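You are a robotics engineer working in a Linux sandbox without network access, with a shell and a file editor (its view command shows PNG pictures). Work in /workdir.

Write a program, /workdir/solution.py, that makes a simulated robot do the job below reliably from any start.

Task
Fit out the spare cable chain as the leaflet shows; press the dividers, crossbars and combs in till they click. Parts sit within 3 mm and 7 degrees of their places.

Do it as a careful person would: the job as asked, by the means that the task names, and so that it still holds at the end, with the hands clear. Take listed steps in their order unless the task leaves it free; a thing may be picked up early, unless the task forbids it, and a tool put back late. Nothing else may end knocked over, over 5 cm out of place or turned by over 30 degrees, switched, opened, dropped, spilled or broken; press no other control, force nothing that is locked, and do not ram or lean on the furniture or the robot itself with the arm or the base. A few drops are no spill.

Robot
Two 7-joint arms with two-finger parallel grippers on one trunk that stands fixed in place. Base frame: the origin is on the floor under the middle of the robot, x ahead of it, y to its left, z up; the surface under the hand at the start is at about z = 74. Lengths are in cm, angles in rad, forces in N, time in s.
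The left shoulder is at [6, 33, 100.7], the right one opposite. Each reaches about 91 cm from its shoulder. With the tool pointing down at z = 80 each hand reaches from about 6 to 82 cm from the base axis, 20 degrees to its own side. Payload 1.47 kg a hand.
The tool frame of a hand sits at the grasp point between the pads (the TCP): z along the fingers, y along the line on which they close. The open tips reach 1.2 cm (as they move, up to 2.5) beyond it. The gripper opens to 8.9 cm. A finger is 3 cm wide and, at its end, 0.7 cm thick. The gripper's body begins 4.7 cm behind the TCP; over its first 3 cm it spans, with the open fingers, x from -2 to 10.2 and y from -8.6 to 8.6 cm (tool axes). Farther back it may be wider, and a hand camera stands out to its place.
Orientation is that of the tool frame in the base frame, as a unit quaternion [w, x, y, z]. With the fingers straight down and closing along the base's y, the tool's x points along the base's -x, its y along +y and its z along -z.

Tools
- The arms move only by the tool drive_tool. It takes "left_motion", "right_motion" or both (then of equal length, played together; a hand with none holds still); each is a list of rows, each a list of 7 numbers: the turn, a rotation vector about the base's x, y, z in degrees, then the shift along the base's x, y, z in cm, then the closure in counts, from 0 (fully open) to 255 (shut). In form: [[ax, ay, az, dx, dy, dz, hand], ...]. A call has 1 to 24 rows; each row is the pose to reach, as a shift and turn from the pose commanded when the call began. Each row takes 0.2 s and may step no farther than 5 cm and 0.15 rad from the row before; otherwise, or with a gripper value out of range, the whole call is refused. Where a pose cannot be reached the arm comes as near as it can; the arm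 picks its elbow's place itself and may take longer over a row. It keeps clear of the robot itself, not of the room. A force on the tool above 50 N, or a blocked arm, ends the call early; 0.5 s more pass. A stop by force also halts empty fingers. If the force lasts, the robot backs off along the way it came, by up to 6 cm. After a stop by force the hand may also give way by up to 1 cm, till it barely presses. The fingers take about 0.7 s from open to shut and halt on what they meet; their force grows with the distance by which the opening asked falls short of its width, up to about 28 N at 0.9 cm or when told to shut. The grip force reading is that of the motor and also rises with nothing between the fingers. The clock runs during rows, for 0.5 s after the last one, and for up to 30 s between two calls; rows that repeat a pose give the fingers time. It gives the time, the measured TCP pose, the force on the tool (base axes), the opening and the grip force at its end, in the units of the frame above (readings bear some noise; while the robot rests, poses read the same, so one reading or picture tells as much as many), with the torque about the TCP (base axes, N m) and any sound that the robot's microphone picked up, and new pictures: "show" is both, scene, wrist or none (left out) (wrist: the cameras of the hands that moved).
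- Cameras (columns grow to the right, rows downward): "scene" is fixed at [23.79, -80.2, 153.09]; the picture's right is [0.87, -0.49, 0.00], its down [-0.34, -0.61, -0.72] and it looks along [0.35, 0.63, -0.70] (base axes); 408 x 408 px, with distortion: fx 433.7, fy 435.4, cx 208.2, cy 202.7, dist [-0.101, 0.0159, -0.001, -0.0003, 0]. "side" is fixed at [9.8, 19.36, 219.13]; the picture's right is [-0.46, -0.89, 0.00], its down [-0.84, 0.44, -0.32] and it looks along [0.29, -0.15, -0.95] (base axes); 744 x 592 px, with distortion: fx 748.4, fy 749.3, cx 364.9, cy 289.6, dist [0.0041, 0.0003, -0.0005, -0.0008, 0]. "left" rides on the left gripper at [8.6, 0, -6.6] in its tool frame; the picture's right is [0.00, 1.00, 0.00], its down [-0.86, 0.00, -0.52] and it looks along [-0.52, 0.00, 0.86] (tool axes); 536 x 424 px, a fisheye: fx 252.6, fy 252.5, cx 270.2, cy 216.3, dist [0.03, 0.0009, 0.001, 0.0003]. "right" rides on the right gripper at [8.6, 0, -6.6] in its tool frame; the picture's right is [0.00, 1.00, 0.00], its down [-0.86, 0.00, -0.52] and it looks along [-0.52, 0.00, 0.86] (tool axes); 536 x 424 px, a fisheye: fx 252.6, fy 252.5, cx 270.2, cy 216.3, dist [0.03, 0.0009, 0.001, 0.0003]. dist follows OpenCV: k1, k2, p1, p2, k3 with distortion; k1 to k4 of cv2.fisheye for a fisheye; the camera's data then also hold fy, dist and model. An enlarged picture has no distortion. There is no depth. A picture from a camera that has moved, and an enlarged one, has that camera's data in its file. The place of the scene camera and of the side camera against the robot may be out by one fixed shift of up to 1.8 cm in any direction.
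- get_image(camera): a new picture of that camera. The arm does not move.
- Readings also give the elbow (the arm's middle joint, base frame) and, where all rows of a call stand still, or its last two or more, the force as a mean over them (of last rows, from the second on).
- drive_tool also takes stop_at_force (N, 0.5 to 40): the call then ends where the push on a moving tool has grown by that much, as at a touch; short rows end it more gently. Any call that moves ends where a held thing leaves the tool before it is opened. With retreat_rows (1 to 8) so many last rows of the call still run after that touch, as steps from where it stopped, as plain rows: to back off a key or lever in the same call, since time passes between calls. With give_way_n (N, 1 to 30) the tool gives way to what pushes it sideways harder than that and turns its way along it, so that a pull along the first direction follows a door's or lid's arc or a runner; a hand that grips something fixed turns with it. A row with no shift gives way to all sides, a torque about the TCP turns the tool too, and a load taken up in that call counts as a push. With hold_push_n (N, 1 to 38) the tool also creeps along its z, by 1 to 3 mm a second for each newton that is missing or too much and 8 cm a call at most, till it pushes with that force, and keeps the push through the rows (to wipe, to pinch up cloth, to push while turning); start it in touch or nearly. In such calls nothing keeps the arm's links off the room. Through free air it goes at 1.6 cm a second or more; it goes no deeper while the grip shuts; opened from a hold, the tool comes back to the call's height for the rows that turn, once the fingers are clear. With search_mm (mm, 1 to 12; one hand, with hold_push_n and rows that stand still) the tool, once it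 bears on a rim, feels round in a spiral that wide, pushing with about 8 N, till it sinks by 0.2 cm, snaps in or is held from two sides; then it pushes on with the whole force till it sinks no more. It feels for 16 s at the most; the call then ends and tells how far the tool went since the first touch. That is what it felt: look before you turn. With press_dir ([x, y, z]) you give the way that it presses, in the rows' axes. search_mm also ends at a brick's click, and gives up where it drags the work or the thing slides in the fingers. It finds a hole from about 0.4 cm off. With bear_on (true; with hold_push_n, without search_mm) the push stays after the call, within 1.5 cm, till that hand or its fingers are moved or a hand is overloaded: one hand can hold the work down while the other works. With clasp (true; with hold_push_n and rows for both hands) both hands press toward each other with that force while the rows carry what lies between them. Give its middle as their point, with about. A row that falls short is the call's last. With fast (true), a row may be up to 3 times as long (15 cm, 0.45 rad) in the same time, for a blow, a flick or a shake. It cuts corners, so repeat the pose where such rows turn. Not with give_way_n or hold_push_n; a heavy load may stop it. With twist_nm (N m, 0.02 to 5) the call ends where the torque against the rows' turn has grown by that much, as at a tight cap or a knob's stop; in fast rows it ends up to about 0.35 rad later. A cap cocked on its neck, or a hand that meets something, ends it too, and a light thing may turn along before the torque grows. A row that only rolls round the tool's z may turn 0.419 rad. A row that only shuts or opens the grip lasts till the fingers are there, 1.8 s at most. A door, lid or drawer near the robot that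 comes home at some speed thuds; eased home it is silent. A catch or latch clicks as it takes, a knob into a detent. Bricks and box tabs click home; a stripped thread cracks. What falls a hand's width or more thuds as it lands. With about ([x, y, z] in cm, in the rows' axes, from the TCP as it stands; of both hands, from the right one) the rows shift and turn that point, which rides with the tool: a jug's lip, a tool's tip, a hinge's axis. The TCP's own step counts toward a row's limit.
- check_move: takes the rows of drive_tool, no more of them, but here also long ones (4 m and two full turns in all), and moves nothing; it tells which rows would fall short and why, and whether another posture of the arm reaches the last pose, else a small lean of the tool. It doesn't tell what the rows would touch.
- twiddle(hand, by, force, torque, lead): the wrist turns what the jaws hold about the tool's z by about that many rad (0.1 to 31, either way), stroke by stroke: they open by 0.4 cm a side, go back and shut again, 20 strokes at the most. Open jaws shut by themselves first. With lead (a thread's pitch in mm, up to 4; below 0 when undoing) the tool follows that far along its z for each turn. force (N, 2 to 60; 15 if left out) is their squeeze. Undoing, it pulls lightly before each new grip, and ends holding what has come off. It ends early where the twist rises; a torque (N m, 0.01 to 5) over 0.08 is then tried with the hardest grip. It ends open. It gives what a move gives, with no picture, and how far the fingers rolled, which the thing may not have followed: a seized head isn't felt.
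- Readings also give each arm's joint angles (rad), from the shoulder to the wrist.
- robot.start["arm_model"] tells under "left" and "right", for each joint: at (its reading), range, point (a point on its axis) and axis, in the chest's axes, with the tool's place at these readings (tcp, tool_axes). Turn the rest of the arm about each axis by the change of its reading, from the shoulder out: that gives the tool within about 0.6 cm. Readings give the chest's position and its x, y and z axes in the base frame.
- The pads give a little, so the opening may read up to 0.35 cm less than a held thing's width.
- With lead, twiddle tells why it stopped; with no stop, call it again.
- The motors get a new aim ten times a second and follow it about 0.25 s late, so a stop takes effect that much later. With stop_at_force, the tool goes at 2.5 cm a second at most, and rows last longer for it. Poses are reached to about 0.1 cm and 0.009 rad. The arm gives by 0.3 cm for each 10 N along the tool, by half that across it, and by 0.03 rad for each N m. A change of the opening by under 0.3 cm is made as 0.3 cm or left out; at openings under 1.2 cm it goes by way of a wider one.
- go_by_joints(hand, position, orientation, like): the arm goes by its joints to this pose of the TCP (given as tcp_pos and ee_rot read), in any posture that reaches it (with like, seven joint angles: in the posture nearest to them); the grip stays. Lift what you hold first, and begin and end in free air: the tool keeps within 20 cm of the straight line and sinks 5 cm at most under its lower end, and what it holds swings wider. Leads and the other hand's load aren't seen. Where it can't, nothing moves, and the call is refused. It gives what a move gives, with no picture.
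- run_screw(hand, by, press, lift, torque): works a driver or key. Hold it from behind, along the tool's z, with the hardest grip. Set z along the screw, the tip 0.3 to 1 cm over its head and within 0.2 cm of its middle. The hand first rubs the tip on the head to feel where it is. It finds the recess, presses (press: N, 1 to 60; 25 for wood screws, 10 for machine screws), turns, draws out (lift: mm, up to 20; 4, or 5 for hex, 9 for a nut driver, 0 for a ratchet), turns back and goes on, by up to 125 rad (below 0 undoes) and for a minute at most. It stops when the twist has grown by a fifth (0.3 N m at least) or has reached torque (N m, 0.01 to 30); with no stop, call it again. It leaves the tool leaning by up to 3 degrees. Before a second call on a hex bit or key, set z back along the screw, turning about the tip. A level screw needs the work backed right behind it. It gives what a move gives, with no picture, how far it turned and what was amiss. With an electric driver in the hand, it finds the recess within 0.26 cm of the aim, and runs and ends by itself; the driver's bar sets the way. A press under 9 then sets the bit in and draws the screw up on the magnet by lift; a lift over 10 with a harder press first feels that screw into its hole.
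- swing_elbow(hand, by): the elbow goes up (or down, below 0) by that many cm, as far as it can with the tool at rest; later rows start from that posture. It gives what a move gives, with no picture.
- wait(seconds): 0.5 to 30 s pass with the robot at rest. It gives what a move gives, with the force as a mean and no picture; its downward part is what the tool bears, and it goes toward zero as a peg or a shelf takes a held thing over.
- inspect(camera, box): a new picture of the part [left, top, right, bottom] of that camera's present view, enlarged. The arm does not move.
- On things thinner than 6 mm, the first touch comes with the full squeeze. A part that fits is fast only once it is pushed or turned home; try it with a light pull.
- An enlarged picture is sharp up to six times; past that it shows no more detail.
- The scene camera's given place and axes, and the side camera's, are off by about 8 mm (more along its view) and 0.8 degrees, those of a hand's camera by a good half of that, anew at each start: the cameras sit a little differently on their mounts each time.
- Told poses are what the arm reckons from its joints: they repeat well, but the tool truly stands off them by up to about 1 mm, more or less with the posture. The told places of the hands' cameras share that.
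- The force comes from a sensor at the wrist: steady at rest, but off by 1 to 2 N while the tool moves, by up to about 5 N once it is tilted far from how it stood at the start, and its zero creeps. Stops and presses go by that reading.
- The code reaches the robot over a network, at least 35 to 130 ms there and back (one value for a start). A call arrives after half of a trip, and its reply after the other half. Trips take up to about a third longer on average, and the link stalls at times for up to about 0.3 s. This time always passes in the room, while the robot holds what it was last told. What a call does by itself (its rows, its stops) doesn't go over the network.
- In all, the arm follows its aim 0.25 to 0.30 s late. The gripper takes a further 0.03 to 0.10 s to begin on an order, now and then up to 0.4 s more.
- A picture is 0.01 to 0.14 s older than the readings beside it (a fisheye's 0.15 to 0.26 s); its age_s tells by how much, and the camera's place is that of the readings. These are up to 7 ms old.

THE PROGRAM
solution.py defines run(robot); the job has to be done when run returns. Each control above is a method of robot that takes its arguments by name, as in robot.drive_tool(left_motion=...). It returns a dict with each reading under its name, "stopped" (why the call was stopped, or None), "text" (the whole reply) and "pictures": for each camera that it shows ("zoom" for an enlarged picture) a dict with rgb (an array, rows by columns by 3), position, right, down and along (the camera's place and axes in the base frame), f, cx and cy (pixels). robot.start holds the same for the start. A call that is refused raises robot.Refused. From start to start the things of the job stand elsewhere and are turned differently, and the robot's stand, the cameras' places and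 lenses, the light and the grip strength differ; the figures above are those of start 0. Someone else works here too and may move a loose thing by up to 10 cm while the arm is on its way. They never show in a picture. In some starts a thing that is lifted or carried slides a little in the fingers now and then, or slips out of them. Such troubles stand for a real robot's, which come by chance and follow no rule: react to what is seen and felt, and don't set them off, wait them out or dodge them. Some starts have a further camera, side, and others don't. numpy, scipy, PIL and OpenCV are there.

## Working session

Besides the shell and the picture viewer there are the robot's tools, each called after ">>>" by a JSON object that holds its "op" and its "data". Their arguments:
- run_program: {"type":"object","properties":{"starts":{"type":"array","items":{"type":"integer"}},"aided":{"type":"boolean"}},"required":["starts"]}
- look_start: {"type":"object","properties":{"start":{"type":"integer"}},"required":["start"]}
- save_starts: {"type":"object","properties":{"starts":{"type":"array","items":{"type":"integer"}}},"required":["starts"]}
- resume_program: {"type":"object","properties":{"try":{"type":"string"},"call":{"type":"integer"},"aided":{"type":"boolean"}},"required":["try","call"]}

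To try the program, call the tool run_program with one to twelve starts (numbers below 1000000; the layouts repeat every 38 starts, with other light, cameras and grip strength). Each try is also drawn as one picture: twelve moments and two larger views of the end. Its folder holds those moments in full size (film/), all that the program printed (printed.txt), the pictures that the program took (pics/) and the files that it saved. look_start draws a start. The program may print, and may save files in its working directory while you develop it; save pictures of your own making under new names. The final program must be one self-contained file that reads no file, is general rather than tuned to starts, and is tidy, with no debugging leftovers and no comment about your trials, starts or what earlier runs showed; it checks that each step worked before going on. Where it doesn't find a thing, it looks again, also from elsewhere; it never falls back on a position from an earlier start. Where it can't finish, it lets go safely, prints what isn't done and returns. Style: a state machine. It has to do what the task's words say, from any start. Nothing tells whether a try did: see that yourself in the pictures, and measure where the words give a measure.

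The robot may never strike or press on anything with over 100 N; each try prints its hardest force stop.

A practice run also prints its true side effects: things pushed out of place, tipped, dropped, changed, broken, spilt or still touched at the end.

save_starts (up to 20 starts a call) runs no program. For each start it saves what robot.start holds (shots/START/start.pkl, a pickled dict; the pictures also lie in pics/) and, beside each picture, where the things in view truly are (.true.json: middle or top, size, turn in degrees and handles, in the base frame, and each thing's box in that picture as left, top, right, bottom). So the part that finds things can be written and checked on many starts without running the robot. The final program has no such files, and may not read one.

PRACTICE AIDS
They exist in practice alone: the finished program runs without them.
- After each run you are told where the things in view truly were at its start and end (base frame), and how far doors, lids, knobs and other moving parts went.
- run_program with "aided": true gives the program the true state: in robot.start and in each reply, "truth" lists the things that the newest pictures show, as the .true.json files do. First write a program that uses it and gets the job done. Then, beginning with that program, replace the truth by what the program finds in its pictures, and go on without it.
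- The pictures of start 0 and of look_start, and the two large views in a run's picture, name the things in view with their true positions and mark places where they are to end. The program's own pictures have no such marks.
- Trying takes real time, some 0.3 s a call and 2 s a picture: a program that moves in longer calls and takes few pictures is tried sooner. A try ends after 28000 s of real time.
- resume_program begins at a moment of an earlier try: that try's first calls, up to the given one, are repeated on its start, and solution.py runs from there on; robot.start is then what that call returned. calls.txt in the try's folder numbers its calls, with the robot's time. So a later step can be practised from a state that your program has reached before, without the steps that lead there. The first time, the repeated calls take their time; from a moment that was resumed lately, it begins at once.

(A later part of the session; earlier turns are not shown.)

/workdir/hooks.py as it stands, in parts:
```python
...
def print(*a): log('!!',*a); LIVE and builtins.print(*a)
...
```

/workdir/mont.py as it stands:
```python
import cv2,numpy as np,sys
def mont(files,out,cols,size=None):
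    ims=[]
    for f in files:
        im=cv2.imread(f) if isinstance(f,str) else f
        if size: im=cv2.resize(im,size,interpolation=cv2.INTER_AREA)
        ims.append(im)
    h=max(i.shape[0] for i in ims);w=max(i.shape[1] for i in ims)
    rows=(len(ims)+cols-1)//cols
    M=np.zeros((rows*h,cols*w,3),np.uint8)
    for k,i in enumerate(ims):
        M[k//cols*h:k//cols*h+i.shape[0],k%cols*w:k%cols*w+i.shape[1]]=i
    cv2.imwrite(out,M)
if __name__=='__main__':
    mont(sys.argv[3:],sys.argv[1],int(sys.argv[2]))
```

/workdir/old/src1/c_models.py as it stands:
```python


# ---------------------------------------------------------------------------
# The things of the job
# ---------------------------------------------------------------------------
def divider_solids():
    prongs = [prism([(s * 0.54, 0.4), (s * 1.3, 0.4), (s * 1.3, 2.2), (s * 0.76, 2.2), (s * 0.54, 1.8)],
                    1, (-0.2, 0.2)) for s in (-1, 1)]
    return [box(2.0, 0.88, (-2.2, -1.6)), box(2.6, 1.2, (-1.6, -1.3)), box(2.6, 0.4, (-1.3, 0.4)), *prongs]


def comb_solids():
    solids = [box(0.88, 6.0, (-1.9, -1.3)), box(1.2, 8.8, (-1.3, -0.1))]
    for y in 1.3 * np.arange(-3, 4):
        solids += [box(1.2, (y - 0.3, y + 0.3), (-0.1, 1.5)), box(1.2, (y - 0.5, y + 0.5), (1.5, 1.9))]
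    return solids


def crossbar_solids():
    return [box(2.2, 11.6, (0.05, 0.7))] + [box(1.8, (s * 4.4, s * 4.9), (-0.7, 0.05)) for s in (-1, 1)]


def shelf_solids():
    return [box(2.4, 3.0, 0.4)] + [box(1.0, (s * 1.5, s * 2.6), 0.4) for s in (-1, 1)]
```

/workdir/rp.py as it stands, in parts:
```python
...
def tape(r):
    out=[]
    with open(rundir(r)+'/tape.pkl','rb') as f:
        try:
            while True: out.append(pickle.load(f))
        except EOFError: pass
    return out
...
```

```bash
cd /workdir && cat src/f_arm.py; cat hooks.py; cat rp.py; cat t.py; cat lg.sh; cat ed.py
```

```text
# ---------------------------------------------------------------------------
# The arms
# ---------------------------------------------------------------------------
class Setback(Exception):
    """A step did not work out; the job has to take stock."""


class Refusal(Setback):
    """The robot would not do a move."""


class Kinematics:
    REST = np.array([0, 0, 0, 1.8, 0, 1.2, 0.0])
    EASE = np.array([0.3, 0.3, 1.0, 0.3, 0.6, 0.3, 0.2])      # how much each joint should stay near its rest
    SPAN = 64.4                                               # from shoulder to wrist, at the most
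    YIELD = 1.7 / np.array([1500, 1500, 1000, 1000, 1000, 800, 800])  # rad for each N m

    def __init__(self, model, chest):
        self.at = np.array(model["at"])
        self.low, self.high = np.array(model["range"]).T
        self.points = apply(chest, model["point"])
        self.axes = unit(model["axis"]) @ chest[:3, :3].T
        axes = np.array(model["tool_axes"])
        self.tool = chest @ frame(axes[2], axes[1], model["tcp"])
        self.skew = np.array([np.cross(np.eye(3), axis) for axis in self.axes])
        self.shoulder = self.points[1]

    def forward(self, q):
        """Tool poses, and points on the joints' axes and these axes, for rows of joint angles."""
        q = (np.atleast_2d(q) - self.at)[..., None, None]
        steps = np.eye(3) + np.sin(q) * self.skew + (1 - np.cos(q)) * (self.skew @ self.skew)
        R, t = np.tile(np.eye(3), (len(q), 1, 1)), np.zeros((len(q), 3))
        points, axes = np.empty((2, len(q), 7, 3))
        for j in range(7):
            points[:, j], axes[:, j] = R @ self.points[j] + t, R @ self.axes[j]
            R = R @ steps[:, j]
            t = points[:, j] - R @ self.points[j]
        return pose(R, t) @ self.tool, points, axes

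    def solve(self, goals, q, steps, relax=0.0):
        """Joint angles for the goals, starting from q, and which of them get there."""
        for k in range(steps):
            T, points, axes = self.forward(q)
            turned = Rotation.from_matrix(goals[:, :3, :3] @ T[:, :3, :3].transpose(0, 2, 1)).as_rotvec()
            error = np.c_[(goals - T)[:, :3, 3] / 30, turned]
            Jt = np.concatenate([np.cross(axes, T[:, None, :3, 3] - points) / 30, axes], 2)
            J = Jt.transpose(0, 2, 1)
            drift = (relax * (k < steps - 8) * self.EASE * (self.REST - q))[..., None]
            step = (drift + Jt @ np.linalg.solve(J @ Jt + 1e-3 * np.eye(6), error[..., None] - J @ drift))[..., 0]
            step /= np.maximum(1, np.abs(step).max(1, keepdims=True) / 0.6)
            q = np.clip(q + step, self.low + 0.08, self.high - 0.08)
        return q, np.linalg.norm(error, axis=1) < 0.003

    def stretch(self, T):
        """How far from the shoulder the wrist has to be at least, with the tool at T."""
        line = T[..., :3, 3] - self.shoulder
        along = (line * T[..., :3, 2]).sum(-1)
        return np.hypot(along - 24.7, np.linalg.norm(np.cross(line, T[..., :3, 2]), axis=-1) - 7.6)

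    def postures(self, paths):
        """For each path of tool poses the easiest joint angles to begin it with, and their strain
        (infinite where the path cannot be followed)."""
        seeds = np.array([self.REST + [a, 0.3, 0, 0, 0, 0, b] for a in (-0.5, 0.5) for b in (-2.2, 0, 2.2)])
        paths = np.repeat(paths, len(seeds), 0)
        first, good = self.solve(paths[:, 0], np.tile(seeds, (len(paths) // len(seeds), 1)), 32, 0.3)
        q, strain = first, 0
        for k in range(paths.shape[1]):
            if k:
                before, (q, there) = q, self.solve(paths[:, k], q, 10)
                good &= there & (np.abs(q - before).max(1) < 1.2)
            good &= self.stretch(paths[:, k]) < self.SPAN
            cramped = np.maximum(0.35 - np.minimum(q - self.low, self.high - q), 0).sum(1)
            strain = np.maximum(strain, 0.3 * (((q - self.REST) * self.EASE) ** 2).sum(1) + 3 * cramped
                                + 0.1 * np.maximum(self.stretch(paths[:, k]) - self.SPAN + 4, 0) ** 2)
        strain = np.where(good, strain, np.inf).reshape(-1, len(seeds))
        return first.reshape(-1, len(seeds), 7)[np.arange(len(strain)), strain.argmin(1)], strain.min(1)

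    def give(self, q, force):
        """The turn (rad) and shift (cm) by which the arm gives under a force (N) on the tool."""
        T, points, axes = (value[0] for value in self.forward(q))
        lever = np.cross(axes, T[:3, 3] - points)
        bend = self.YIELD * (lever @ force) / 100
        return np.r_[bend @ axes, bend @ lever]


class Link:
    """The line to the robot, with its latest readings and the clicks and pops heard so far."""

    def __init__(self, robot):
        self.robot, self.readings = robot, dict(robot.start)
        self.clicks, self.pops, self.settled = 0, 0, True

    def call(self, tool, **arguments):
        try:
            reply = getattr(self.robot, tool)(**arguments)
        except self.robot.Refused as refusal:
            raise Refusal(f"{tool} was refused: {refusal}") from None
        self.readings.update(reply)
        self.settled = tool in ("wait", "inspect")
        heard = " ".join(line for line in reply["text"].splitlines() if line.startswith("heard"))
        self.clicks += heard.count("snap") + heard.count("click")
        self.pops += heard.count("pop")
        return reply

    def settle(self):
        if not self.settled:
            self.call("wait", seconds=0.5)


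class Arm:
    def __init__(self, link, hand):
        self.link, self.hand = link, hand
        self.side = 1 if hand == "left" else -1
        start = link.readings
        self.joints = Kinematics(start["arm_model"][hand],
                                 pose(np.transpose(start["chest axes"]), start["chest position"]))
        self.lens = {key: start["pictures"][hand][key] for key in ("f", "cx", "cy")}
        self.frame_size = np.array(start["pictures"][hand]["rgb"].shape[1::-1])
        self.home = shift(36, 40 * self.side, 100) @ HALF_TURN @ DOWN
        self.aim, self.closure = self.T, 0
        self.mount, self.white = MOUNT, None
        self.load = self.pinch = None       # the part in the hand, and how it is held
        self.hold = self.expected = None    # its pose in the tool's frame: as last seen, and as it was gripped

    def reading(self, name):
        return np.array(self.link.readings[f"{self.hand}_{name}"], float)

    @property
    def T(self):
        return pose(Rotation.from_quat(np.roll(self.reading("ee_rot"), -1)).as_matrix(), self.reading("tcp_pos"))

    @property
    def q(self):
        return self.reading("joint angles")

    @property
    def opening(self):
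        return float(self.reading("width"))

    def rows(self, poses):
        turns = Rotation.from_matrix(poses[:, :3, :3] @ self.aim[:3, :3].T).as_rotvec(degrees=True)
        return np.c_[turns, poses[:, :3, 3] - self.aim[:3, 3], [self.closure] * len(poses)].tolist()

    def move(self, goal, step=3.5, **options):
        """Go straight to the goal, at step cm a row. Tells why the move was stopped, if it was."""
        start = self.aim
        length, degrees = gap(start, goal)
        count = int(max(length / step, degrees / 7.5)) + 1
        poses = blend(start, goal, np.arange(1, count + 1) / count)
        for k in range(0, count, 24):
            reply = self.link.call("drive_tool", **{f"{self.hand}_motion": self.rows(poses[k:k + 24])}, **options)
            self.aim = poses[k:k + 24][-1]
            if reply["stopped"]:
                line = (goal - start)[:3, 3]
                self.aim = blend(start, goal, (self.T - start)[:3, 3] @ line / (line @ line)) if length > 0.1 else self.T
                return reply["stopped"]
        return None

    def glide(self, goal, step=3.5):
        """Go straight to the goal through free air."""
        for _ in range(2):
            length, degrees = gap(self.aim, self.T)
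            if length > 0.09 or degrees > 0.7:
                self.aim = self.T
            stopped = self.move(goal, step)
            length, degrees = gap(goal, self.T)
            if stopped:
                raise Setback(f"the {self.hand} arm was stopped: {stopped}")
            if length < 0.12 and degrees < 1:
                return
        if length > 0.4 or degrees > 2.5:
            raise Setback(f"the {self.hand} arm fell {length:.1f} cm and {degrees:.0f} degrees short")

    def touch_down(self, goal, spare):
        """Go gently towards the goal, and back by spare if the fingers meet something. Tells whether they did."""
        met = self.move(goal, 0.1, stop_at_force=3)
        if met and spare > 0.03:
            self.aim = self.T
            self.move(self.aim @ shift(0, 0, -spare))
        return bool(met)

    def swing(self, goal, q):
        """Go to the goal by the joints."""
        turned = Rotation.from_matrix(goal[:3, :3]).as_quat()
        reply = self.link.call("go_by_joints", hand=self.hand, position=goal[:3, 3].tolist(),
                               orientation=np.roll(turned, 1).tolist(), like=q.tolist())
        self.aim = goal if gap(goal, self.T)[0] < 0.15 else self.T
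        if reply["stopped"]:
            raise Setback(f"the {self.hand} arm was stopped: {reply['stopped']}")

    def bear(self, force):
        """Move the aim so that the tool, which rests on something, bears on it straight down with that force."""
        give = 0.85 * self.joints.give(self.q, force * Z - self.reading("force"))
        self.move(pose(twist(-give)[:3, :3] @ self.aim[:3, :3], self.aim[:3, 3] - give[3:]), 1.0)

    def jaws(self, opening):
        self.closure = int(np.clip(round((OPEN - opening) / PER_COUNT), 0, 255)) if opening > 0 else 255
        self.link.call("drive_tool", **{f"{self.hand}_motion": self.rows(np.array([self.aim] * 2))})

    def holds(self, pinch):
        return abs(self.opening - pinch.width) < min(0.35, 0.6 * pinch.width)

    def grip(self, thing, pinch, hold):
        """Shut the jaws on a part, which should then sit at hold in the tool's frame."""
        wide = self.opening
        self.jaws(0)
        if not self.holds(pinch):
            missed = self.opening
            self.jaws(wide)
            raise Setback(f"the jaws shut to {missed:.1f} cm on the {thing.kind.name}, not to {pinch.width:.1f}")
        self.load, self.pinch, self.hold, self.expected = thing, pinch, hold, hold

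    def release(self, by):
        self.jaws(self.opening + by)
        self.load = self.pinch = self.hold = None

    def measure(self):
        """Find from a picture how the part sits between the pads."""
        shape, pinch = self.load.shape, self.pinch
        if not self.holds(pinch):
            raise Setback(f"the {self.load.kind.name} has slipped")
        view = self.zoom((self.T @ self.hold)[:3, 3], shape.radius + 1.0)
        view = View(view.rgb, view.f, view.centre, self.mount, gripper(np.eye(4), pinch.width - 0.1), self.white)
        fit = pinch.see(view, self.expected, self.load.kind.colour)
        if fit.score < 0.4:
            raise Setback(f"the {self.load.kind.name} is not seen in the hand")
        self.hold = fit.T
        if apart(shape, fit.T, self.expected) > 0.3:
            self.expected = fit.T

    def picture(self, box_):
        self.link.settle()
        picture = self.link.call("inspect", camera=self.hand, box=[int(edge) for edge in box_])["pictures"]["zoom"]
        blockers = gripper(self.T, self.opening) + ([(self.load.shape, self.T @ self.hold)] if self.load else [])
        return View(picture["rgb"], picture["f"], (picture["cx"], picture["cy"]), self.T @ self.mount, blockers,
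                    self.white)

    def zoom(self, point, radius):
        """An enlarged picture of what lies within radius of the point."""
        local = apply(inverse(self.T @ self.mount), point)
        off_axis = np.radians(angle(local, Z))
        middle = [self.lens["cx"], self.lens["cy"]] + unit(local[:2]) * self.lens["f"] * off_axis * (1 + 0.03 * off_axis ** 2)
        half = np.clip(self.lens["f"] * np.arctan(radius / np.linalg.norm(local)), 40, 190)
        middle = np.clip(middle, half + 1, self.frame_size - half - 1)
        return self.picture([*(middle - half), *(middle + half)])

    def calibrate(self):
        """Find the camera's mount from how the fingers look to it, against the bare table."""
        views, openings = [], []
        for opening, boxes in ((2.6, [(200, 240, 340, 380)]), (5.7, [(180, 215, 360, 395)]),
                               (OPEN, [(120, 250, 250, 380), (290, 250, 420, 380)])):
            self.jaws(opening)
            for box_ in boxes:
                view = self.picture(box_)
                views.append(View(view.rgb, view.f, view.centre, MOUNT))
                openings.append(self.opening)
        mount = calibrate(views, openings)
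        if mount is not None:
            self.mount = mount
        return mount is not None
import pickle,time,sys,traceback,io,builtins
np.set_printoptions(precision=2,suppress=True,linewidth=220)
cv2.setNumThreads(1)
LIVE=not globals().get('OFFLINE')
LOG=open('log.txt','w') if LIVE else sys.stdout
TAPE=open('tape.pkl','wb') if LIVE else None
def log(*a): builtins.print(*a,file=LOG,flush=True)
def print(*a): log('!!',*a); LIVE and builtins.print(*a)
_call=Link.call; NCALL=[0]; NPIC=[0]; TRUTH={}
def packr(r):
    r=dict(r); r['pictures']={k:{**p,'rgb':cv2.imencode('.png',p['rgb'],[cv2.IMWRITE_PNG_COMPRESSION,1])[1]} for k,p in (r.get('pictures') or {}).items()}; return r
def call(self,tool,**a):
    try: r=_call(self,tool,**a)
    except Setback as e:
        log('#-',tool,'REFUSED',e)
        if LIVE: pickle.dump((NCALL[0],tool,str(e)),TAPE); TAPE.flush()
        raise
    NCALL[0]+=1
    if LIVE: pickle.dump((NCALL[0],tool,packr(r)),TAPE); TAPE.flush()
    h=a.get('hand') or a.get('camera') or ('left' if 'left_motion' in a else 'right' if 'right_motion' in a else None)
    extra=[t for t in r['text'].split('\n') if t and not t.startswith(('left','right','chest','time_s','truth','stopped'))]
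    R=self.readings
    if tool=='inspect': NPIC[0]+=1; log('#%d'%NCALL[0],'pic',h,a['box'])
    elif h: log('#%d'%NCALL[0],'%.0f'%R['time_s'],tool[:5],h[0],len(a.get(h+'_motion',[])),{k:v for k,v in a.items() if k not in('hand','position','orientation','like','left_motion','right_motion')} or '',R[h+'_tcp_pos'],'F',R[h+'_force'],'w',R[h+'_width'],R[h+'_grip_force'],(r['stopped'] or '')[:200],*extra)
    elif extra: log('#%d'%NCALL[0],tool,*extra)
    return r
Link.call=call
NAMES={'divider':'chain divider','shelf':'chain shelf','crossbar':'chain crossbar','comb':'tie comb','leaflet':'cable chain leaflet'}
def truth_of(kind,p):
    c=[(np.linalg.norm(np.array(u['centre'])-p),i,u) for i,u in enumerate(JOB[0].link.readings.get('truth') or []) if u['name']==NAMES.get(kind.name,kind.name)] if JOB else []
    if not c: return ''
    u=min(c)[2]; return 'truth-d %s tilt %s'%(np.array(u['centre'])-p,u.get('tilt'))
JOB=[]
def pp(T): return '%s r%s'%(T[:3,3],np.degrees(untwist(T)[:3]).round(1))
def dd(A,B): return 'd%s r%s'%((B-A)[:3,3],np.degrees(untwist(B@inverse(A))[:3]).round(1))
def wrap(cls,name,after):
    f=getattr(cls,name)
    def g(*a,**k):
        t0=time.process_time(); two=bool(after.__kwdefaults__); pre=after(None,*a) if two else None
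        r=f(*a,**k); m=after(r,*a,pre=pre) if two else after(r,*a)
        log('   ',name,m,'(%.1fs)'%(time.process_time()-t0)); return r
    g.__name__=name; setattr(cls,name,g)
LASTFIT=[None]; _fe=fit_edges; FITS=[]
def fit_edges(shapes,T,views,*a):
    r=_fe(shapes,T,views,*a); LASTFIT[0]=r; r.views=views; r.shapes=shapes; return r
def keep(name,r):
    if not LIVE and r is not None: FITS.append((NCALL[0],name,r))
def _see(r,self,view,hold,c): keep('see',r); return '%.2f n%d %s hold %s'%(r.score,r.count,dd(hold,r.T),r.T[:3,3])+' '+(truth_of(JOB[0].thing.kind,(JOB[0].arm.T@r.T)[:3,3]) if JOB else '')
wrap(Pinch,'see',_see)
def _ver(r,self,thing,T,*a): keep('verify',r); return r and '%.2f n%d %s %s'%(r.score,r.count,dd(T,r.T),truth_of(thing.kind,r.T[:3,3]))
wrap(World,'verify',_ver)
def _rel(r,self,thing,*a,pre=None):
    if pre is None: return [thing.T.copy()]
    return '%s %.2f %s at %s tilt %.0f %s'%(r,getattr(thing,'score',0),dd(pre[0],thing.T),thing.place,angle(thing.T[:3,2],Z),truth_of(thing.kind,thing.place))
wrap(World,'relocate',_rel)
def _rc(r,self,views,place,*a,pre=None):
    if pre is None: return [self.chain.copy()]
    keep('chain',LASTFIT[0]); return '%s %.2f n%d moved %s now %s'%(r,LASTFIT[0].score,LASTFIT[0].count,apply(self.chain@inverse(pre[0]),place)-place,pp(self.chain))
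wrap(World,'refit_chain',_rc)
wrap(World,'update',lambda r,self,v:(None if self.chain is None else pp(self.chain),len(self.things),' | '.join('%s %s %.2f'%(t.kind.name[:5],t.place.round(1),getattr(t,'score',0)) for t in self.things if t.seat is None) if len(v)>4 else ''))
wrap(Planner,'pick',lambda p,self:p and '%s %s pinch%d cost %.1f gap %.1f tilt %.0f bite %.2f'%(p.arm.hand,p.sequel,PINCHES[self.kind].index(p.pinch),p.cost,p.opening-p.pinch.width,angle((self.thing.T@p.grasp)[:3,2],-Z),p.pinch.rate(p.grasp[None])[0][0]))
wrap(Planner,'nudge',lambda d,self:d and ('cost %.1f'%d[0],d[1].hand,(d[3]-d[2])[:2,3].round(1),'tilt %.0f'%angle(d[2][:3,2],-Z),'moves',(d[5]-self.thing.T)[:2,3].round(1),'turn %.0f'%gap(d[5],self.thing.T)[1]))
def _consts():
    C={k:v for k,v in globals().items() if isinstance(v,(Shape,Kind)) or k=='MOUNT'}
    C.update({f'{k.name}{i}':p for k,ps in PINCHES.items() for i,p in enumerate(ps)}); C.update({k.name:k for k in FIXTURES})
    C.update({k:v for k,v in globals().items() if isinstance(v,type) and v.__module__==Job.__module__})
    return C
class _P(pickle.Pickler):
    def persistent_id(s,o): return 'ROBOT' if o is s.robot else s.ids.get(id(o))
    def reducer_override(s,o):
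        if isinstance(o,View): return View,(o.rgb,o.f,o.centre,o.T,[],o.white)
        return NotImplemented
class _U(pickle.Unpickler):
    def persistent_load(s,k): return s.robot if k=='ROBOT' else s.C[k]
def save_state(job):
    os.makedirs('st',exist_ok=True); d=dict(job.__dict__); d['state']=job.state.__name__; pics=job.link.readings.pop('pictures',None)
    with open('st/%04d_%s.pkl'%(NCALL[0],d['state']),'wb') as f:
        p=_P(f); p.robot=job.link.robot; p.ids={id(v):k for k,v in _consts().items()}; p.dump((d,NCALL[0],RANDOM.bit_generator.state))
def load_state(path,robot):
    u=_U(open(path,'rb')); u.robot=robot; u.C=_consts(); d,NCALL[0],RANDOM.bit_generator.state=u.load()
    for t in d['world'].things: t.__dict__.setdefault('jams',[])
    job=Job.__new__(Job); job.__dict__.update(d); job.state=getattr(job,d['state']); JOB[:]=[job]; return job
def _state(name):
    f=getattr(Job,name)
    def g(self):
        if LIVE: save_state(self)
        log('==',name,self.thing.kind.name if self.thing else '','call',NCALL[0],'cpu %.0f'%time.process_time(),'setbacks',self.setbacks)
        if STOP and STOP(self,name) or (LIVE and NCALL[0]>CAP): log('STOPPED'); return None
        return f(self)
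    g.__name__=name; setattr(Job,name,g)
STOP=None; CAP=1700; RESUME=None
def hook_states():
    for n in 'calibrate survey choose locate decide pick nudge revisit put_down measure hand_over lay carry align insert press let_go push check recover review finish clear'.split():
        if hasattr(Job,n): _state(n)
def run(robot):
    hook_states()
    job=load_state(RESUME,robot) if RESUME else Job(robot); JOB[:]=[job]
    try: job.run()
    except Exception: log(traceback.format_exc()); raise
    finally: log('END cpu %.0f calls %d pics %d clicks %d'%(time.process_time(),NCALL[0],NPIC[0],job.link.clicks))
# replay helper: exec(open('rp.py').read()); job=replay(run,call,until)
OFFLINE=True
exec(open('/workdir/dv.py').read()); exec(compile(open('/workdir/hooks.py').read(),'hooks.py','exec')); hook_states()
class Done(BaseException): pass
def rundir(r): return sorted(glob.glob('/workdir/runs/%03d_start%s'%(int(str(r).split('_')[0]),str(r).split('_')[1]+'' if '_' in str(r) else '*')))[0]
def tape(r):
    out=[]
    with open(rundir(r)+'/tape.pkl','rb') as f:
        try:
            while True: out.append(pickle.load(f))
        except EOFError: pass
    return out
def unpackr(r): return {**r,'pictures':{k:{**p,'rgb':cv2.imdecode(p['rgb'],1)} for k,p in r['pictures'].items()}}
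class Tape:
    class Refused(Exception): pass
    def __init__(s,r,n,until): s.t=[e for e in tape(r) if e[0]>n or (e[0]==n and isinstance(e[2],str))]; s.until=until; s.last=None
    def __getattr__(s,tool):
        def f(**a):
            if not s.t or s.t[0][0]>s.until: raise Done('end of tape')
            if tool=='drive_tool' and s.t[0][1]!=tool and s.last: return {**s.last,'stopped':None,'text':''}
            while tool!='drive_tool' and s.t[0][1]=='drive_tool' and len(s.t)>1: s.t.pop(0)
            n,t,r=s.t.pop(0); NCALL[0]=n-(not isinstance(r,str)); s.last=r
            if t!=tool: raise Done('diverged at %d: %s instead of %s'%(n,tool,t))
            if isinstance(r,str): raise s.Refused(r)
            return unpackr(r)
        return f
def state(r,n,name='',until=9999):
    f=[f for f in sorted(glob.glob(rundir(r)+'/st/*%s.pkl'%name),key=os.path.getmtime) if int(os.path.basename(f)[:4])<=n]
    n0=int(os.path.basename(f[-1])[:4]); f=[g for g in f if int(os.path.basename(g)[:4])==n0][0]
    return load_state(f,Tape(r,n0,until))
def replay(r,n,until,name=''):
    job=state(r,n,name,until)
    try: job.run()
    except Done as e: log(e)
    return job
def showfits(fits=None,size=420,cols=4,gamma=.6,out='v/a.png'):
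    ims=[]
    for n,name,f in FITS if fits is None else fits:
        for k,v in enumerate(f.views):
            im=overlay(v,[(f.shapes[k] if isinstance(f.shapes,list) else f.shapes,f.T)],gamma,size/v.size.max()); cv2.putText(im,'%d %s %.2f'%(n,name,f.score),(2,14),0,.5,(255,0,255),1); ims.append(im[:size,:size])
    mont(ims,out,min(cols,len(ims)))
def topview(W,centre,r=14,extra=(),px=420):
    R=W.relief(); u,v=((np.array(centre[:2])-AREA[0])/R.CELL).astype(int); n=int(r/R.CELL)
    H=np.pad(R.heights,n,constant_values=73)[v:v+2*n,u:u+2*n]; im=cv2.applyColorMap(np.clip((H-73.5)*60,0,255).astype(np.uint8),cv2.COLORMAP_VIRIDIS); im=cv2.resize(im,(px,px),interpolation=cv2.INTER_NEAREST)
    for pts,col in extra:
        q=((pts[:,:2]-np.array(centre[:2])+r)*px/2/r).astype(np.int32); cv2.polylines(im,[cv2.convexHull(q)],True,col,1)
    return np.ascontiguousarray(im[::-1])
def nudgeview(job,d,r=14):
    t=job.thing; tp=probes(0)[0][0]
    return topview(job.world,t.place,r,[(apply(d[2],tp),(0,0,255)),(apply(d[3],tp),(0,128,255))]+[(apply(d[5],s),(255,255,255)) for s in t.shape.solids])
exec(open('rp.py').read())
job=state('026_31',566,'hand_over'); arm=job.arm
_, pinch, taking, (part, q, qt) = job.plan; goal=part@inverse(arm.hold)
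arm.swing=lambda T,a: print(pp(T),a); t0=time.time(); job.swing(arm,goal,q); print(time.time()-t0)
ims=[]
for r,n in (('025_24',553),('025_36',621),('026_21',685)):
    job=state(r,n,'locate'); T0=job.thing.T.copy(); V=[]
    _r=World.relocate
    def rel(self,thing,views): V.append(views); return _r(self,thing,views)
    World.relocate=rel
    job.locate(); World.relocate=_r
    for v in V[-1]: ims.append(overlay(v,[(job.thing.shape,job.thing.T)],.8,400/v.size.max())[:400,:400])
mont(ims,'v/a.png',3)
#!/bin/bash
# lg.sh RUN [all]  : condensed log
d=/workdir/runs/$1; [ -d $d ] || d=$(ls -d /workdir/runs/$1* | tail -1)
if [ -z "$2" ]; then grep -v "^#" $d/log.txt | cut -c1-230; else awk -v a=$2 -v b=$3 '/^#[0-9]/{n=substr($1,2)+0} n>=a&&n<=b' $d/log.txt | grep -v " pic " | sed 's/stopped in row \([0-9]*\) ([a-z]* hand): /STOP\1 /; s/the force on the tool changed by as much as was asked.*got/force/; s/; the commanded pose is now the measured one//; s/.stop_at_force./sf/' | cut -c1-260; fi
def sub(f,a,b):
    import glob
    f=f if '.' in f else glob.glob('/workdir/src/%s_*.py'%f)[0]
    s=open(f).read(); assert s.count(a)==1,(f,s.count(a),a); open(f,'w').write(s.replace(a,b))
def between(f,a,b,new):
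    import glob
    f=f if '.' in f else glob.glob('/workdir/src/%s_*.py'%f)[0]
    s=open(f).read(); assert s.count(a)==1,(f,s.count(a),a); i=s.index(a); j=s.index(b,i+1) if b else len(s); open(f,'w').write(s[:i]+new+s[j:])
```

```bash
cd /workdir && cat src/c_models.py; cat sc.py; cat dv.py | head -40; ls runs | tr '\n' ' '; du -sh runs; df -h /workdir | tail -1
```

```text
# ---------------------------------------------------------------------------
# The things of the job, and the gripper
# ---------------------------------------------------------------------------
PITCH = 6.2         # of the chain's links, which follow one another along its y axis
FLOOR = 1.2         # top of the links' floor bars over the table
COMB_Y = 18.75      # of the slots in the end brackets
DIVIDER_X = 1.8     # of the slots in the floor bars


def divider_solids():
    prongs = [prism([(s * 0.54, 0.4), (s * 1.3, 0.4), (s * 1.3, 2.2), (s * 0.76, 2.2), (s * 0.54, 1.8)],
                    1, (-0.2, 0.2)) for s in (-1, 1)]
    return [box(2.0, 0.88, (-2.2, -1.6)), box(2.6, 1.2, (-1.6, -1.3)), box(2.6, 0.4, (-1.3, 0.4)), *prongs]


def comb_solids():
    solids = [box(0.88, 6.0, (-1.9, -1.3)), box(1.2, 8.8, (-1.3, -0.1))]
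    for y in 1.3 * np.arange(-3, 4):
        solids += [box(1.2, (y - 0.3, y + 0.3), (-0.1, 1.5)), box(1.2, (y - 0.5, y + 0.5), (1.5, 1.9))]
    return solids


def crossbar_solids():
    return [box(2.2, 11.6, (0.0, 0.7))] + [box(1.8, (s * 4.4, s * 4.9), (-0.7, 0.0)) for s in (-1, 1)]


def shelf_solids():
    return [box(2.4, 3.0, 0.4)] + [box(1.0, (s * 1.5, s * 2.6), 0.4) for s in (-1, 1)]


def slab(xs, ys, zs, columns=(), rows=()):
    """A slab with a hole wherever one of the columns (from x, to x) crosses one of the rows."""
    x, y = [xs[0], *np.ravel(columns), xs[1]], [ys[0], *np.ravel(rows), ys[1]]
    return ([box(xs, y[k:k + 2], zs) for k in range(0, len(y), 2)]
            + [box(x[k:k + 2], row, zs) for row in rows for k in range(0, len(x), 2)])


def spans(middles, length):
    return [(m - length / 2, m + length / 2) for m in middles]


def chain_floor():
    solids = [box(14.8, 42, (0, 0.4))]
    for y in (-COMB_Y, *PITCH * np.arange(-2, 3), COMB_Y):
        slots = {PITCH: (spans((-DIVIDER_X, DIVIDER_X), 1.0), spans([y], 2.1)),
                 COMB_Y: (spans([0], 6.12), spans([y], 1.0))}.get(abs(y), ())
        solids += slab((-5, 5), (y - 1.6, y + 1.6), (0.41, FLOOR), *slots)
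    return solids


def chain_walls():
    solids = []
    for side in (-1, 1):
        x = (side * 5.0, side * 5.8)
        for y in PITCH * np.arange(-2, 3):
            solids.append(box(x, (y - 1.18, y + 1.18), (0.4, 5.1)))
        for y in PITCH * np.arange(-1.5, 2):
            solids.append(box(x, (y - 1.92, y + 1.92), (0.4, 5.8)))
        for s in (-1, 1):
            outline = [(13.58, 0.4), (20.35, 0.4), (20.35, 2.5), (17.45, 5.8), (13.58, 5.8)]
            solids.append(prism([(s * y, z) for y, z in outline], 0, x))
    return solids


def divider_holder_solids():
    ribs = [box((s * 2.8, s * 3.85), (3.5, 10.1), (0.87, 1.9)) for s in (-1, 1)]
    pockets = slab((-7.5, 7.5), (-10.5, 2.2), (0.87, 1.6), spans((-3.3, 3.3), 2.2), spans((-7.5, -1.0), 1.05))
    return [box(15, 21, (0, 0.87)), *pockets, *ribs]


def rounded(half, front, back, radius, both):
    """Outline (x, z) of a plate with round corners at its front, or at both ends."""
    t = np.linspace(0, np.pi / 2, 5)
    side = list(zip(half - radius * (1 - np.sin(t)), front - radius * (1 - np.cos(t))))
    side += [(x, front + back - z) for x, z in side[::-1]] if both else [(half, back)]
    return side + [(-x, z) for x, z in side[::-1]]


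DIVIDER = Shape(divider_solids(), 0.1, 0.05)
COMB = Shape(comb_solids(), 0.15, 0.05)
CROSSBAR = Shape(crossbar_solids(), 0.15, 0.06)
SHELF = Shape(shelf_solids(), 0.1, 0.04, alike=(np.eye(4), HALF_TURN, turn(X, 180), turn(Y, 180)))
CHAIN_FLOOR = Shape(chain_floor(), 0.2, 0.03)
CHAIN_WALLS = Shape(chain_walls())
DIVIDER_HOLDER = Shape(divider_holder_solids(), 0.3, 0.03)
COMB_HOLDER = Shape([box(27, 5, (0, 1.0)),
                     *slab((-13.5, 13.5), (-2.5, 2.5), (1.0, 1.7), spans((-7, 7), 6.2), spans([0], 1.05))], 0.3, 0.03)
FINGER_TIP = Shape([prism(rounded(1.47, -0.12, -3.86, 0.29, True), 1, (0, 0.2)),
                    prism(rounded(1.59, 0, -3.99, 0.38, False), 1, (0.2, 0.7))])
LEAFLET = Shape([box(19.3, 42, (0, 0.4)),
                 prism([(-9.65, 0.4), (9.25, 26.5), (9.65, 26.2), (-9.1, 0.4)], 1, (-21, 21))], 0.5)

OPEN = 8.89         # the gripper's widest opening
PER_COUNT = 0.035   # and how much it closes for each count
MOUNT = frame([-0.517, 0, 0.856], [-0.856, 0, -0.517], [8.6, 0, -6.6])      # of a hand's camera, as built
PALM = Shape([box(4.6, 10.4, (-8, -4.6)), prism([(-2.3, -5), (2.3, -5), (3.7, -15), (-3.7, -15)], 1, (-5.2, 5.2)),
              box((-5.6, 0), 3.4, (-12, -8.3)),
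              np.vstack([apply(MOUNT, box(3.2, 3.2, (-3.0, 0.1))), box((2, 4), 3.2, (-15, -11))]),
              prism(5 * np.c_[np.cos(np.arange(8) * np.pi / 4), np.sin(np.arange(8) * np.pi / 4)], 2, (-30, -15))])


def tip_of(opening):
    """How far the finger tips reach beyond the TCP."""
    return np.sqrt(30.25 - (opening / 2 - 0.9) ** 2) - 2.984


@lru_cache(maxsize=32)
def finger_tips(opening):
    side = shift(0, opening / 2, tip_of(opening))
    lean = turn(Y, -0.14)
    return Shape.joined([(FINGER_TIP, lean @ side), (FINGER_TIP, lean @ HALF_TURN @ side)], 0.08)


@lru_cache(maxsize=64)
def fingers(opening):
    """Both fingers with their links."""
    y, z = opening / 2, tip_of(opening)
    knee = np.array([5.35, -3.9]) + opening * np.array([0.365, -0.3])
    links = [(y + 0.5, z - 3.9), (y + 1.7, z - 3.9), knee + [0, 0.5], knee - [0, 0.9], (5.2, -10), (1.4, -7.5)]
    side = [box(3.18, (y, y + 0.7), (z - 4, z - 0.38)),
            prism(rounded(1.59, z, z - 0.5, 0.38, False), 1, (y, y + 0.7)),
            box(1.58, (y + 0.7, y + 1.39), (z - 4, z - 1.14)),
            box(2.9, (y + 0.5, y + 1.7), (z - 5.1, z - 3.9)),
            prism([(y + 0.5, z - 4.5), (y + 1.7, z - 4.5), (2.6, -7.5), (1.4, -7.5)], 0, (-1.8, 1.8)),
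            prism(links, 0, (-0.8, 0.8))]
    return Shape(side + [apply(HALF_TURN, solid) for solid in side])


def gripper(T, opening):
    return [(fingers(round(opening, 1)), T), (PALM, T)]
import re,glob,sys,collections,numpy as np
D=collections.defaultdict(list)
for f in sorted(glob.glob('runs/02[2-9]_*/log.txt')+glob.glob('runs/0[3-9]*_*/log.txt')):
    kind=st=None
    for l in open(f):
        if l.startswith('=='): w=l.split(); st,kind,call=w[1],w[2],w[4] if len(w)>4 else ''
        m=re.match(r'\s+(relocate True|verify|see) ([\d.]+).*truth-d \[(.*?)\] tilt (\d+)',l)
        if m:
            d=np.linalg.norm([float(x) for x in m[3].split()]); t=re.search(r'\] tilt (\d+) truth',l)
            dt=abs(int(t[1])-int(m[4])) if t else 0
            if kind=='shelf': dt=min(dt,180-dt)
            D[m[1][:3],kind,st if m[1]=='verify' and st=='check' else ''].append((float(m[2]),d,dt,f[5:-8],call))
for k,v in sorted(D.items()):
    s=np.array([x[0] for x in v]); bad=[x for x in v if x[1]>.45 or x[2]>12]
    print(k,len(v),np.percentile(s,[0,2,10,50]).round(2),'bad',len(bad),' '.join('%.2f/%.1f/%d:%s@%s'%x for x in bad[:5] if k[0]!='see' or x[1]<3))
import glob,pickle,json,time,os,sys
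os.environ['OMP_NUM_THREADS']=os.environ['OPENBLAS_NUM_THREADS']='1'
for _f in sorted(glob.glob('/workdir/src/*.py')): exec(compile(open(_f).read(),_f,'exec'))
np.set_printoptions(precision=3,suppress=True,linewidth=200)
from mont import mont
def getv(s):
    S=pickle.load(open(sorted(glob.glob(f'/workdir/runs/*_start{s}/survey.pkl'))[-1],'rb'))
    for v in S['views']: v['pic']['rgb']=cv2.imdecode(v['pic']['rgb'],1)
    return S
STARTS=[2,4,7,10,12,19,20,23,24,25,29,33]
def overlay(v,items,gamma=.7,scale=1):
    im=np.ascontiguousarray((255*(v.rgb/255)**gamma).astype(np.uint8)[...,::-1])
    if scale!=1: im=cv2.resize(im,None,fx=scale,fy=scale,interpolation=cv2.INTER_CUBIC)
    for sh,T in items:
        p,n,o=edge_samples(sh,T,v,3000)
        for u,oo in zip(v.project(apply(T,p)),o):
            u=np.round((u+.5)*scale-.5).astype(int); im[u[1],u[0]]=(0,255,0) if oo else (0,0,255)
            if scale>1.1: im[u[1]:u[1]+2,u[0]:u[0]+2]=(0,255,0) if oo else (0,0,255)
    return im
def bind(solids,pts):
    C=np.vstack(solids); off=np.cumsum([0]+[len(s) for s in solids])
    I=np.array([(off[k]+i,off[k]+j) for k,s in enumerate(solids) for i,j in itertools.combinations(range(len(s)),2)])
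    A=C[I[:,0]];B=C[I[:,1]];D=B-A;L=(D*D).sum(1)+1e-12
    t=((pts[:,None]-A)*D).sum(2)/L
    d=np.linalg.norm(pts[:,None]-A-np.clip(t,0,1)[...,None]*D,axis=2)+1e-5*np.sqrt(L)
    k=d.argmin(1); t=t[np.arange(len(k)),k]
    base=A[k]+t[:,None]*D[k]
    return I[k],t,pts-base
def mounts(S):
    M={}
    for h in HANDS:
        D=[d for d in S['views'] if d['kind']=='f' and d['hand']==h and d['w']>1]
        V=[View(d['pic']['rgb'],d['pic']['f'],(d['pic']['cx'],d['pic']['cy']),MOUNT) for d in D]
        M[h]=calibrate(V,[d['w'] for d in D])
    return M
def tiles(S,M,upper=True):
    V=[]
    for d in S['views']:
        if d['kind']=='t' and (not upper or d['box'][1]<100):
            p=d['pic']; v=View(p['rgb'],p['f'],(p['cx'],p['cy']),d['T']@M[d['hand']],gripper(d['T'],d['w'])); v.hand=d['hand']; V.append(v)
003_start0 004_start0 005_start13 006_start13 007_start13 008_start13 009_start13 009_start26 009_start6 010_start13 011_start0 012_start10 012_start12 012_start19 012_start2 012_start20 012_start23 012_start24 012_start25 012_start29 012_start33 012_start4 012_start7 013_start0 014_start13 015_start13 016_start13 017_start13 018_start13 019_start13 020_start13 021_start10 021_start19 021_start2 021_start24 022_start0 022_start12 022_start19 022_start24 022_start4 022_start7 023_start0 024_start24 025_start0 025_start20 025_start24 025_start34 025_start36 025_start4 026_start1 026_start15 026_start18 026_start21 026_start22 026_start25 026_start29 026_start31 026_start33 026_start5 026_start8 026_start9 027_start29 6.8G	runs
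/dev/vda        252G  8.6G   73G  11% /
```

```bash
cd /workdir && sed -n 262,288p src/g_plan.py; ./lg.sh 026_start21 | awk '/call 6[5-9][0-9] /{f=1} f' | head -70
```

```text
            points = apply(inverse(takings[k]) @ grasps[open_angle], corners).reshape(-1, 3).astype(np.float32)
            distance = fingers(round(theirs.width + 0.5, 1)).distance(points).reshape(-1, len(corners)).min(1)
            table[open_angle, column] = np.where(distance > 0.25, costs[k] + 2 * np.maximum(0.6 - distance, 0), np.inf)
        return table, takings[chosen]

    def meeting(self, arm, grasp, taking):
        """Where the part changes hands: its pose, and the joint angles of giver and taker."""
        taker = self.other(arm)
        across = unit(grasp[:3, 2] - taking[:3, 2]) * -arm.side
        between = grasp[:3, 2] + taking[:3, 2]
        between = between if np.linalg.norm(between) > 0.2 else -(grasp[:3, 0] + 0.5 * taking[:3, 0])
        own = frame(between - (between @ across) * across, across)
        turns = turn(Y, np.array([180, 160, 140, 120, 200, 100, 70, 40, 0, -40, -80, -120])) @ inverse(own)
        parts = np.concatenate([shift(x, 0, SAFE + 3) @ turns for x in (44, 52)])
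        giving = np.stack([parts @ grasp, back(parts @ grasp, 7)], 1)
        taken = np.stack([back(parts @ taking, 7), parts @ taking], 1)
        (q_giver, strain_giver), (q_taker, strain_taker) = arm.joints.postures(giving), taker.joints.postures(taken)
        costs = strain_giver + strain_taker
        for tools in (*giving.transpose(1, 0, 2, 3), *taken.transpose(1, 0, 2, 3)):
            costs[~fits_in(self.relief, raised(tools, -2.5), 5.0, 1.0)] = np.inf
        k = costs.argmin()
        return (parts[k], q_giver[k], q_taker[k]) if np.isfinite(costs[k]) else None

    def passing(self, arm, pinch, grasp, least=0.3):
        """How the other arm takes the part over: (cost, its pinch, its grasp, the meeting), or None."""
        theirs = self.takings(self.other(arm))[0]
        table, takings = self.passings(arm, pinch, grasp[None])
== insert crossbar call 655 cpu 61 setbacks 0
== press crossbar call 657 cpu 61 setbacks 0
== let_go crossbar call 662 cpu 61 setbacks 0
== check crossbar call 665 cpu 61 setbacks 0
    verify 0.92 n190 d[-0.1  -0.05 -0.02] r[-0.1 -0.2 -0.1] truth-d [0.05 0.03 0.04] tilt 0 (0.0s)
== choose crossbar call 668 cpu 61 setbacks 0
== locate crossbar call 668 cpu 61 setbacks 0
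    relocate True 0.92 d[ 0.    0.01 -0.01] r[ 0.   0.  -0.1] at [67.68 35.97 74.68] tilt 0 truth-d [0.02 0.03 0.02] tilt 0 (0.1s)
== decide crossbar call 676 cpu 62 setbacks 0
    pick left set pinch0 cost 1.4 gap 1.3 tilt 0 bite 0.63 (0.4s)
== pick crossbar call 676 cpu 62 setbacks 0
    verify 0.96 n190 d[ 0.01  0.03 -0.07] r[0.  0.1 0.1] truth-d [0.02 0.   0.09] tilt 0 (0.0s)
!! pick: the fingers met something on their way to the crossbar
== recover crossbar call 683 cpu 62 setbacks 1
== locate crossbar call 685 cpu 62 setbacks 1
    relocate True 0.62 d[-4.28  3.78  0.03] r[-94.1 153.4   0. ] at [63.4  39.74 74.71] tilt 180 truth-d [-0.2   0.46 -0.01] tilt 0 (0.6s)
== decide crossbar call 693 cpu 63 setbacks 1
    pick left pass pinch0 cost 4.2 gap 1.3 tilt 0 bite 0.50 (1.2s)
== pick crossbar call 693 cpu 64 setbacks 1
    verify 0.52 n246 d[ 0.06  0.07 -0.  ] r[0.1 0.  0.1] truth-d [-0.26  0.39 -0.01] tilt 0 (0.0s)
== measure crossbar call 704 cpu 64 setbacks 1
    see 0.76 n179 d[-0.42  0.04 -0.62] r[-0.7  0.3  0.1] hold [ 3.75 -0.03  1.26] truth-d [-0.02  0.02 -0.7 ] tilt 0 (0.1s)
== hand_over crossbar call 706 cpu 65 setbacks 1
    see 0.71 n180 d[-0.01  0.03  0.  ] r[ 0.8 -0.   0.1] hold [3.74 0.   1.26] truth-d [-0.02 -0.64  0.02] tilt 90 (0.1s)
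== measure crossbar call 721 cpu 65 setbacks 1
    see 0.79 n151 d[ 0.   -0.01  0.01] r[-0.1  0.  -0. ] hold [ 0.   -0.01  2.47] truth-d [-0.04 -0.72 -0.  ] tilt 90 (0.1s)
== carry crossbar call 723 cpu 65 setbacks 1
== align crossbar call 725 cpu 65 setbacks 1
    refit_chain True 0.83 n295 moved [-0.06 -0.01  0.01] now [61.49 -5.   73.99] r[-0.  -0.  -0.1] (0.1s)
    see 0.85 n151 d[-0.05 -0.01 -0.01] r[0.2 0.5 0. ] hold [-0.05 -0.01  2.45] truth-d [ 0.01 -0.02  0.75] tilt 179 (0.1s)
    refit_chain True 0.81 n294 moved [-0.01  0.    0.  ] now [61.48 -4.99 73.99] r[-0.  -0.  -0.1] (0.1s)
== insert crossbar call 732 cpu 66 setbacks 1
== press crossbar call 735 cpu 66 setbacks 1
== let_go crossbar call 743 cpu 66 setbacks 1
== check crossbar call 746 cpu 66 setbacks 1
    verify 0.91 n190 d[ 0.01 -0.01  0.1 ] r[ 0.   0.5 -0.1]  (0.1s)
== choose crossbar call 749 cpu 66 setbacks 0
== revisit crossbar call 749 cpu 66 setbacks 0
    verify 0.82 n205 d[ 0.02 -0.    0.03] r[-0.1 -0.  -0. ]  (0.0s)
== push crossbar call 756 cpu 66 setbacks 0
    verify 0.81 n222 d[ 0.01 -0.05 -0.02] r[ 0.5  0.1 -0. ]  (0.0s)
== check crossbar call 774 cpu 66 setbacks 0
    verify 0.84 n222 d[ 0.02 -0.05 -0.05] r[ 0.8 -0.1 -0. ]  (0.0s)
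== choose crossbar call 777 cpu 66 setbacks 0
== revisit crossbar call 777 cpu 66 setbacks 0
    verify 0.83 n219 d[-0.   -0.06 -0.01] r[ 0.1 -0.  -0.1]  (0.0s)
== push crossbar call 784 cpu 67 setbacks 0
    verify 0.90 n222 d[ 0.05 -0.1  -0.06] r[ 0.6 -0.   0. ]  (0.0s)
== check crossbar call 803 cpu 67 setbacks 0
    verify 0.90 n220 d[ 0.01 -0.04 -0.06] r[ 0.9  0.  -0. ]  (0.0s)
== choose crossbar call 806 cpu 67 setbacks 0
== revisit divider call 806 cpu 67 setbacks 0
    verify 0.85 n116 d[ 0.01  0.07 -0.12] r[ 0.1 -0.1 -0.1]  (0.0s)
== push divider call 813 cpu 67 setbacks 0
!! push: no way to press the divider
== recover divider call 813 cpu 67 setbacks 1
== choose divider call 813 cpu 67 setbacks 1
== revisit divider call 813 cpu 67 setbacks 1
    verify 0.91 n138 d[ 0.06 -0.04  0.13] r[ 0.2 -0.  -0.3]  (0.0s)
== push divider call 820 cpu 67 setbacks 1
!! push: no way to press the divider
== recover divider call 820 cpu 67 setbacks 2
== locate divider call 820 cpu 67 setbacks 2
    refit_chain True 0.94 n475 moved [ 0.06 -0.04  0.01] now [61.55 -5.03 74.  ] r[-0.   0.  -0.1] (0.1s)
    relocate False 0.77 d[0. 0. 0.] r[0. 0. 0.] at [ 63.27 -11.19  76.74] tilt 0  (0.4s)
    refit_chain True 0.83 n678 moved [ 0.02  0.   -0.01] now [61.55 -5.03 73.98] r[-0.1  0.  -0. ] (0.1s)
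    relocate False 0.77 d[0. 0. 0.] r[0. 0. 0.] at [ 63.27 -11.19  76.74] tilt 0  (0.4s)
    update ('[61.55 -5.03 73.98] r[-0.1  0.  -0. ]', 16, '') (3.7s)
!! locate: the divider is not where it was
== recover divider call 833 cpu 72 setbacks 3
```

```bash
cd /workdir && ./lg.sh 026_start21 730 748; python - <<'E'
import pickle
exec(open('rp.py').read())
t=tape('026_21')
e=[e for e in t if e[0]==692][0]
print(e[2]['truth'][:3])
E
```

```text
#730 950 drive r 2  [61.57, -11.19, 84.83] F [-0.2, 0.7, 1.0] w 2.21 27.6 
    refit_chain True 0.81 n294 moved [-0.01  0.    0.  ] now [61.48 -4.99 73.99] r[-0.  -0.  -0.1] (0.1s)
== insert crossbar call 732 cpu 66 setbacks 1
#733 952 drive r 1  [61.59, -11.15, 82.7] F [0.2, 0.5, 0.8] w 2.21 27.5 
#734 955 drive r 11 {sf: 5} [61.55, -11.15, 82.3] F [-0.3, 0.7, 2.0] w 2.21 27.9 STOP8 force
#735 962 drive r 1 {'hold_push_n': 8, 'search_mm': 5, 'press_dir': [0, 0, -1]} [61.46, -11.25, 81.65] F [-0.3, 1.1, 1.4] w 2.21 27.8 STOP1 it sank and bears again, or is held from two sides the right tool went since the first touch: [-0.23, -0.15, -0.6]
== press crossbar call 735 cpu 66 setbacks 1
#736 963 drive r 1  [61.47, -11.23, 81.63] F [1.5, 0.4, 4.4] w 2.21 27.4 
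#737 964 drive r 1  [61.35, -11.26, 81.49] F [2.9, 1.6, 8.1] w 2.21 27.8 
#738 964 drive r 1  [61.26, -11.27, 81.46] F [3.1, 1.8, 13.5] w 2.21 27.9  heard: pop
#739 965 drive r 1  [61.19, -11.25, 81.4] F [4.4, 2.0, 17.8] w 2.21 28.4 
#740 966 drive r 1  [61.19, -11.25, 81.4] F [4.4, 1.6, 22.9] w 2.21 28.2 
#741 967 drive r 1  [61.19, -11.24, 81.39] F [4.9, 1.4, 27.9] w 2.21 27.3 
#742 968 drive r 1  [61.35, -11.27, 81.36] F [9.3, 3.7, 28.4] w 2.21 28.3  heard: snap
#743 969 drive r 3  [61.42, -11.2, 81.36] F [-3.1, -1.3, 11.1] w 2.21 27.9 
== let_go crossbar call 743 cpu 66 setbacks 1
#744 971 drive r 2  [61.42, -11.21, 81.36] F [-0.1, 0.4, 1.0] w 2.76 0.1 
#745 972 drive r 3  [61.49, -11.12, 83.31] F [-0.2, 0.6, 0.7] w 2.76 0.0 
#746 973 drive r 1  [61.45, -11.29, 83.92] F [-0.3, 0.6, 0.9] w 2.76 0.1 
== check crossbar call 746 cpu 66 setbacks 1
#747 974 drive r 2  [61.49, -11.14, 88.79] F [-0.3, 0.8, 0.5] w 2.76 0.0 
!! [{'name': 'chain shelf', 'centre': [61.6, -11.2, 77.4], 'size': [2.4, 5.2, 0.4], 'yaw': -90.0, 'tilt': 180, 'foot_top_z': [77.2, 77.6]}, {'name': 'chain shelf', 'centre': [61.6, 1.2, 77.4], 'size': [2.4, 5.2, 0.4], 'yaw': -90.0, 'tilt': 180, 'foot_top_z': [77.2, 77.6]}, {'name': 'chain divider', 'centre': [59.7, -11.2, 76.8], 'size': [2.6, 1.2, 4.4], 'yaw': -90.0, 'tilt': 0, 'foot_top_z': [74.6, 79.0]}]
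```

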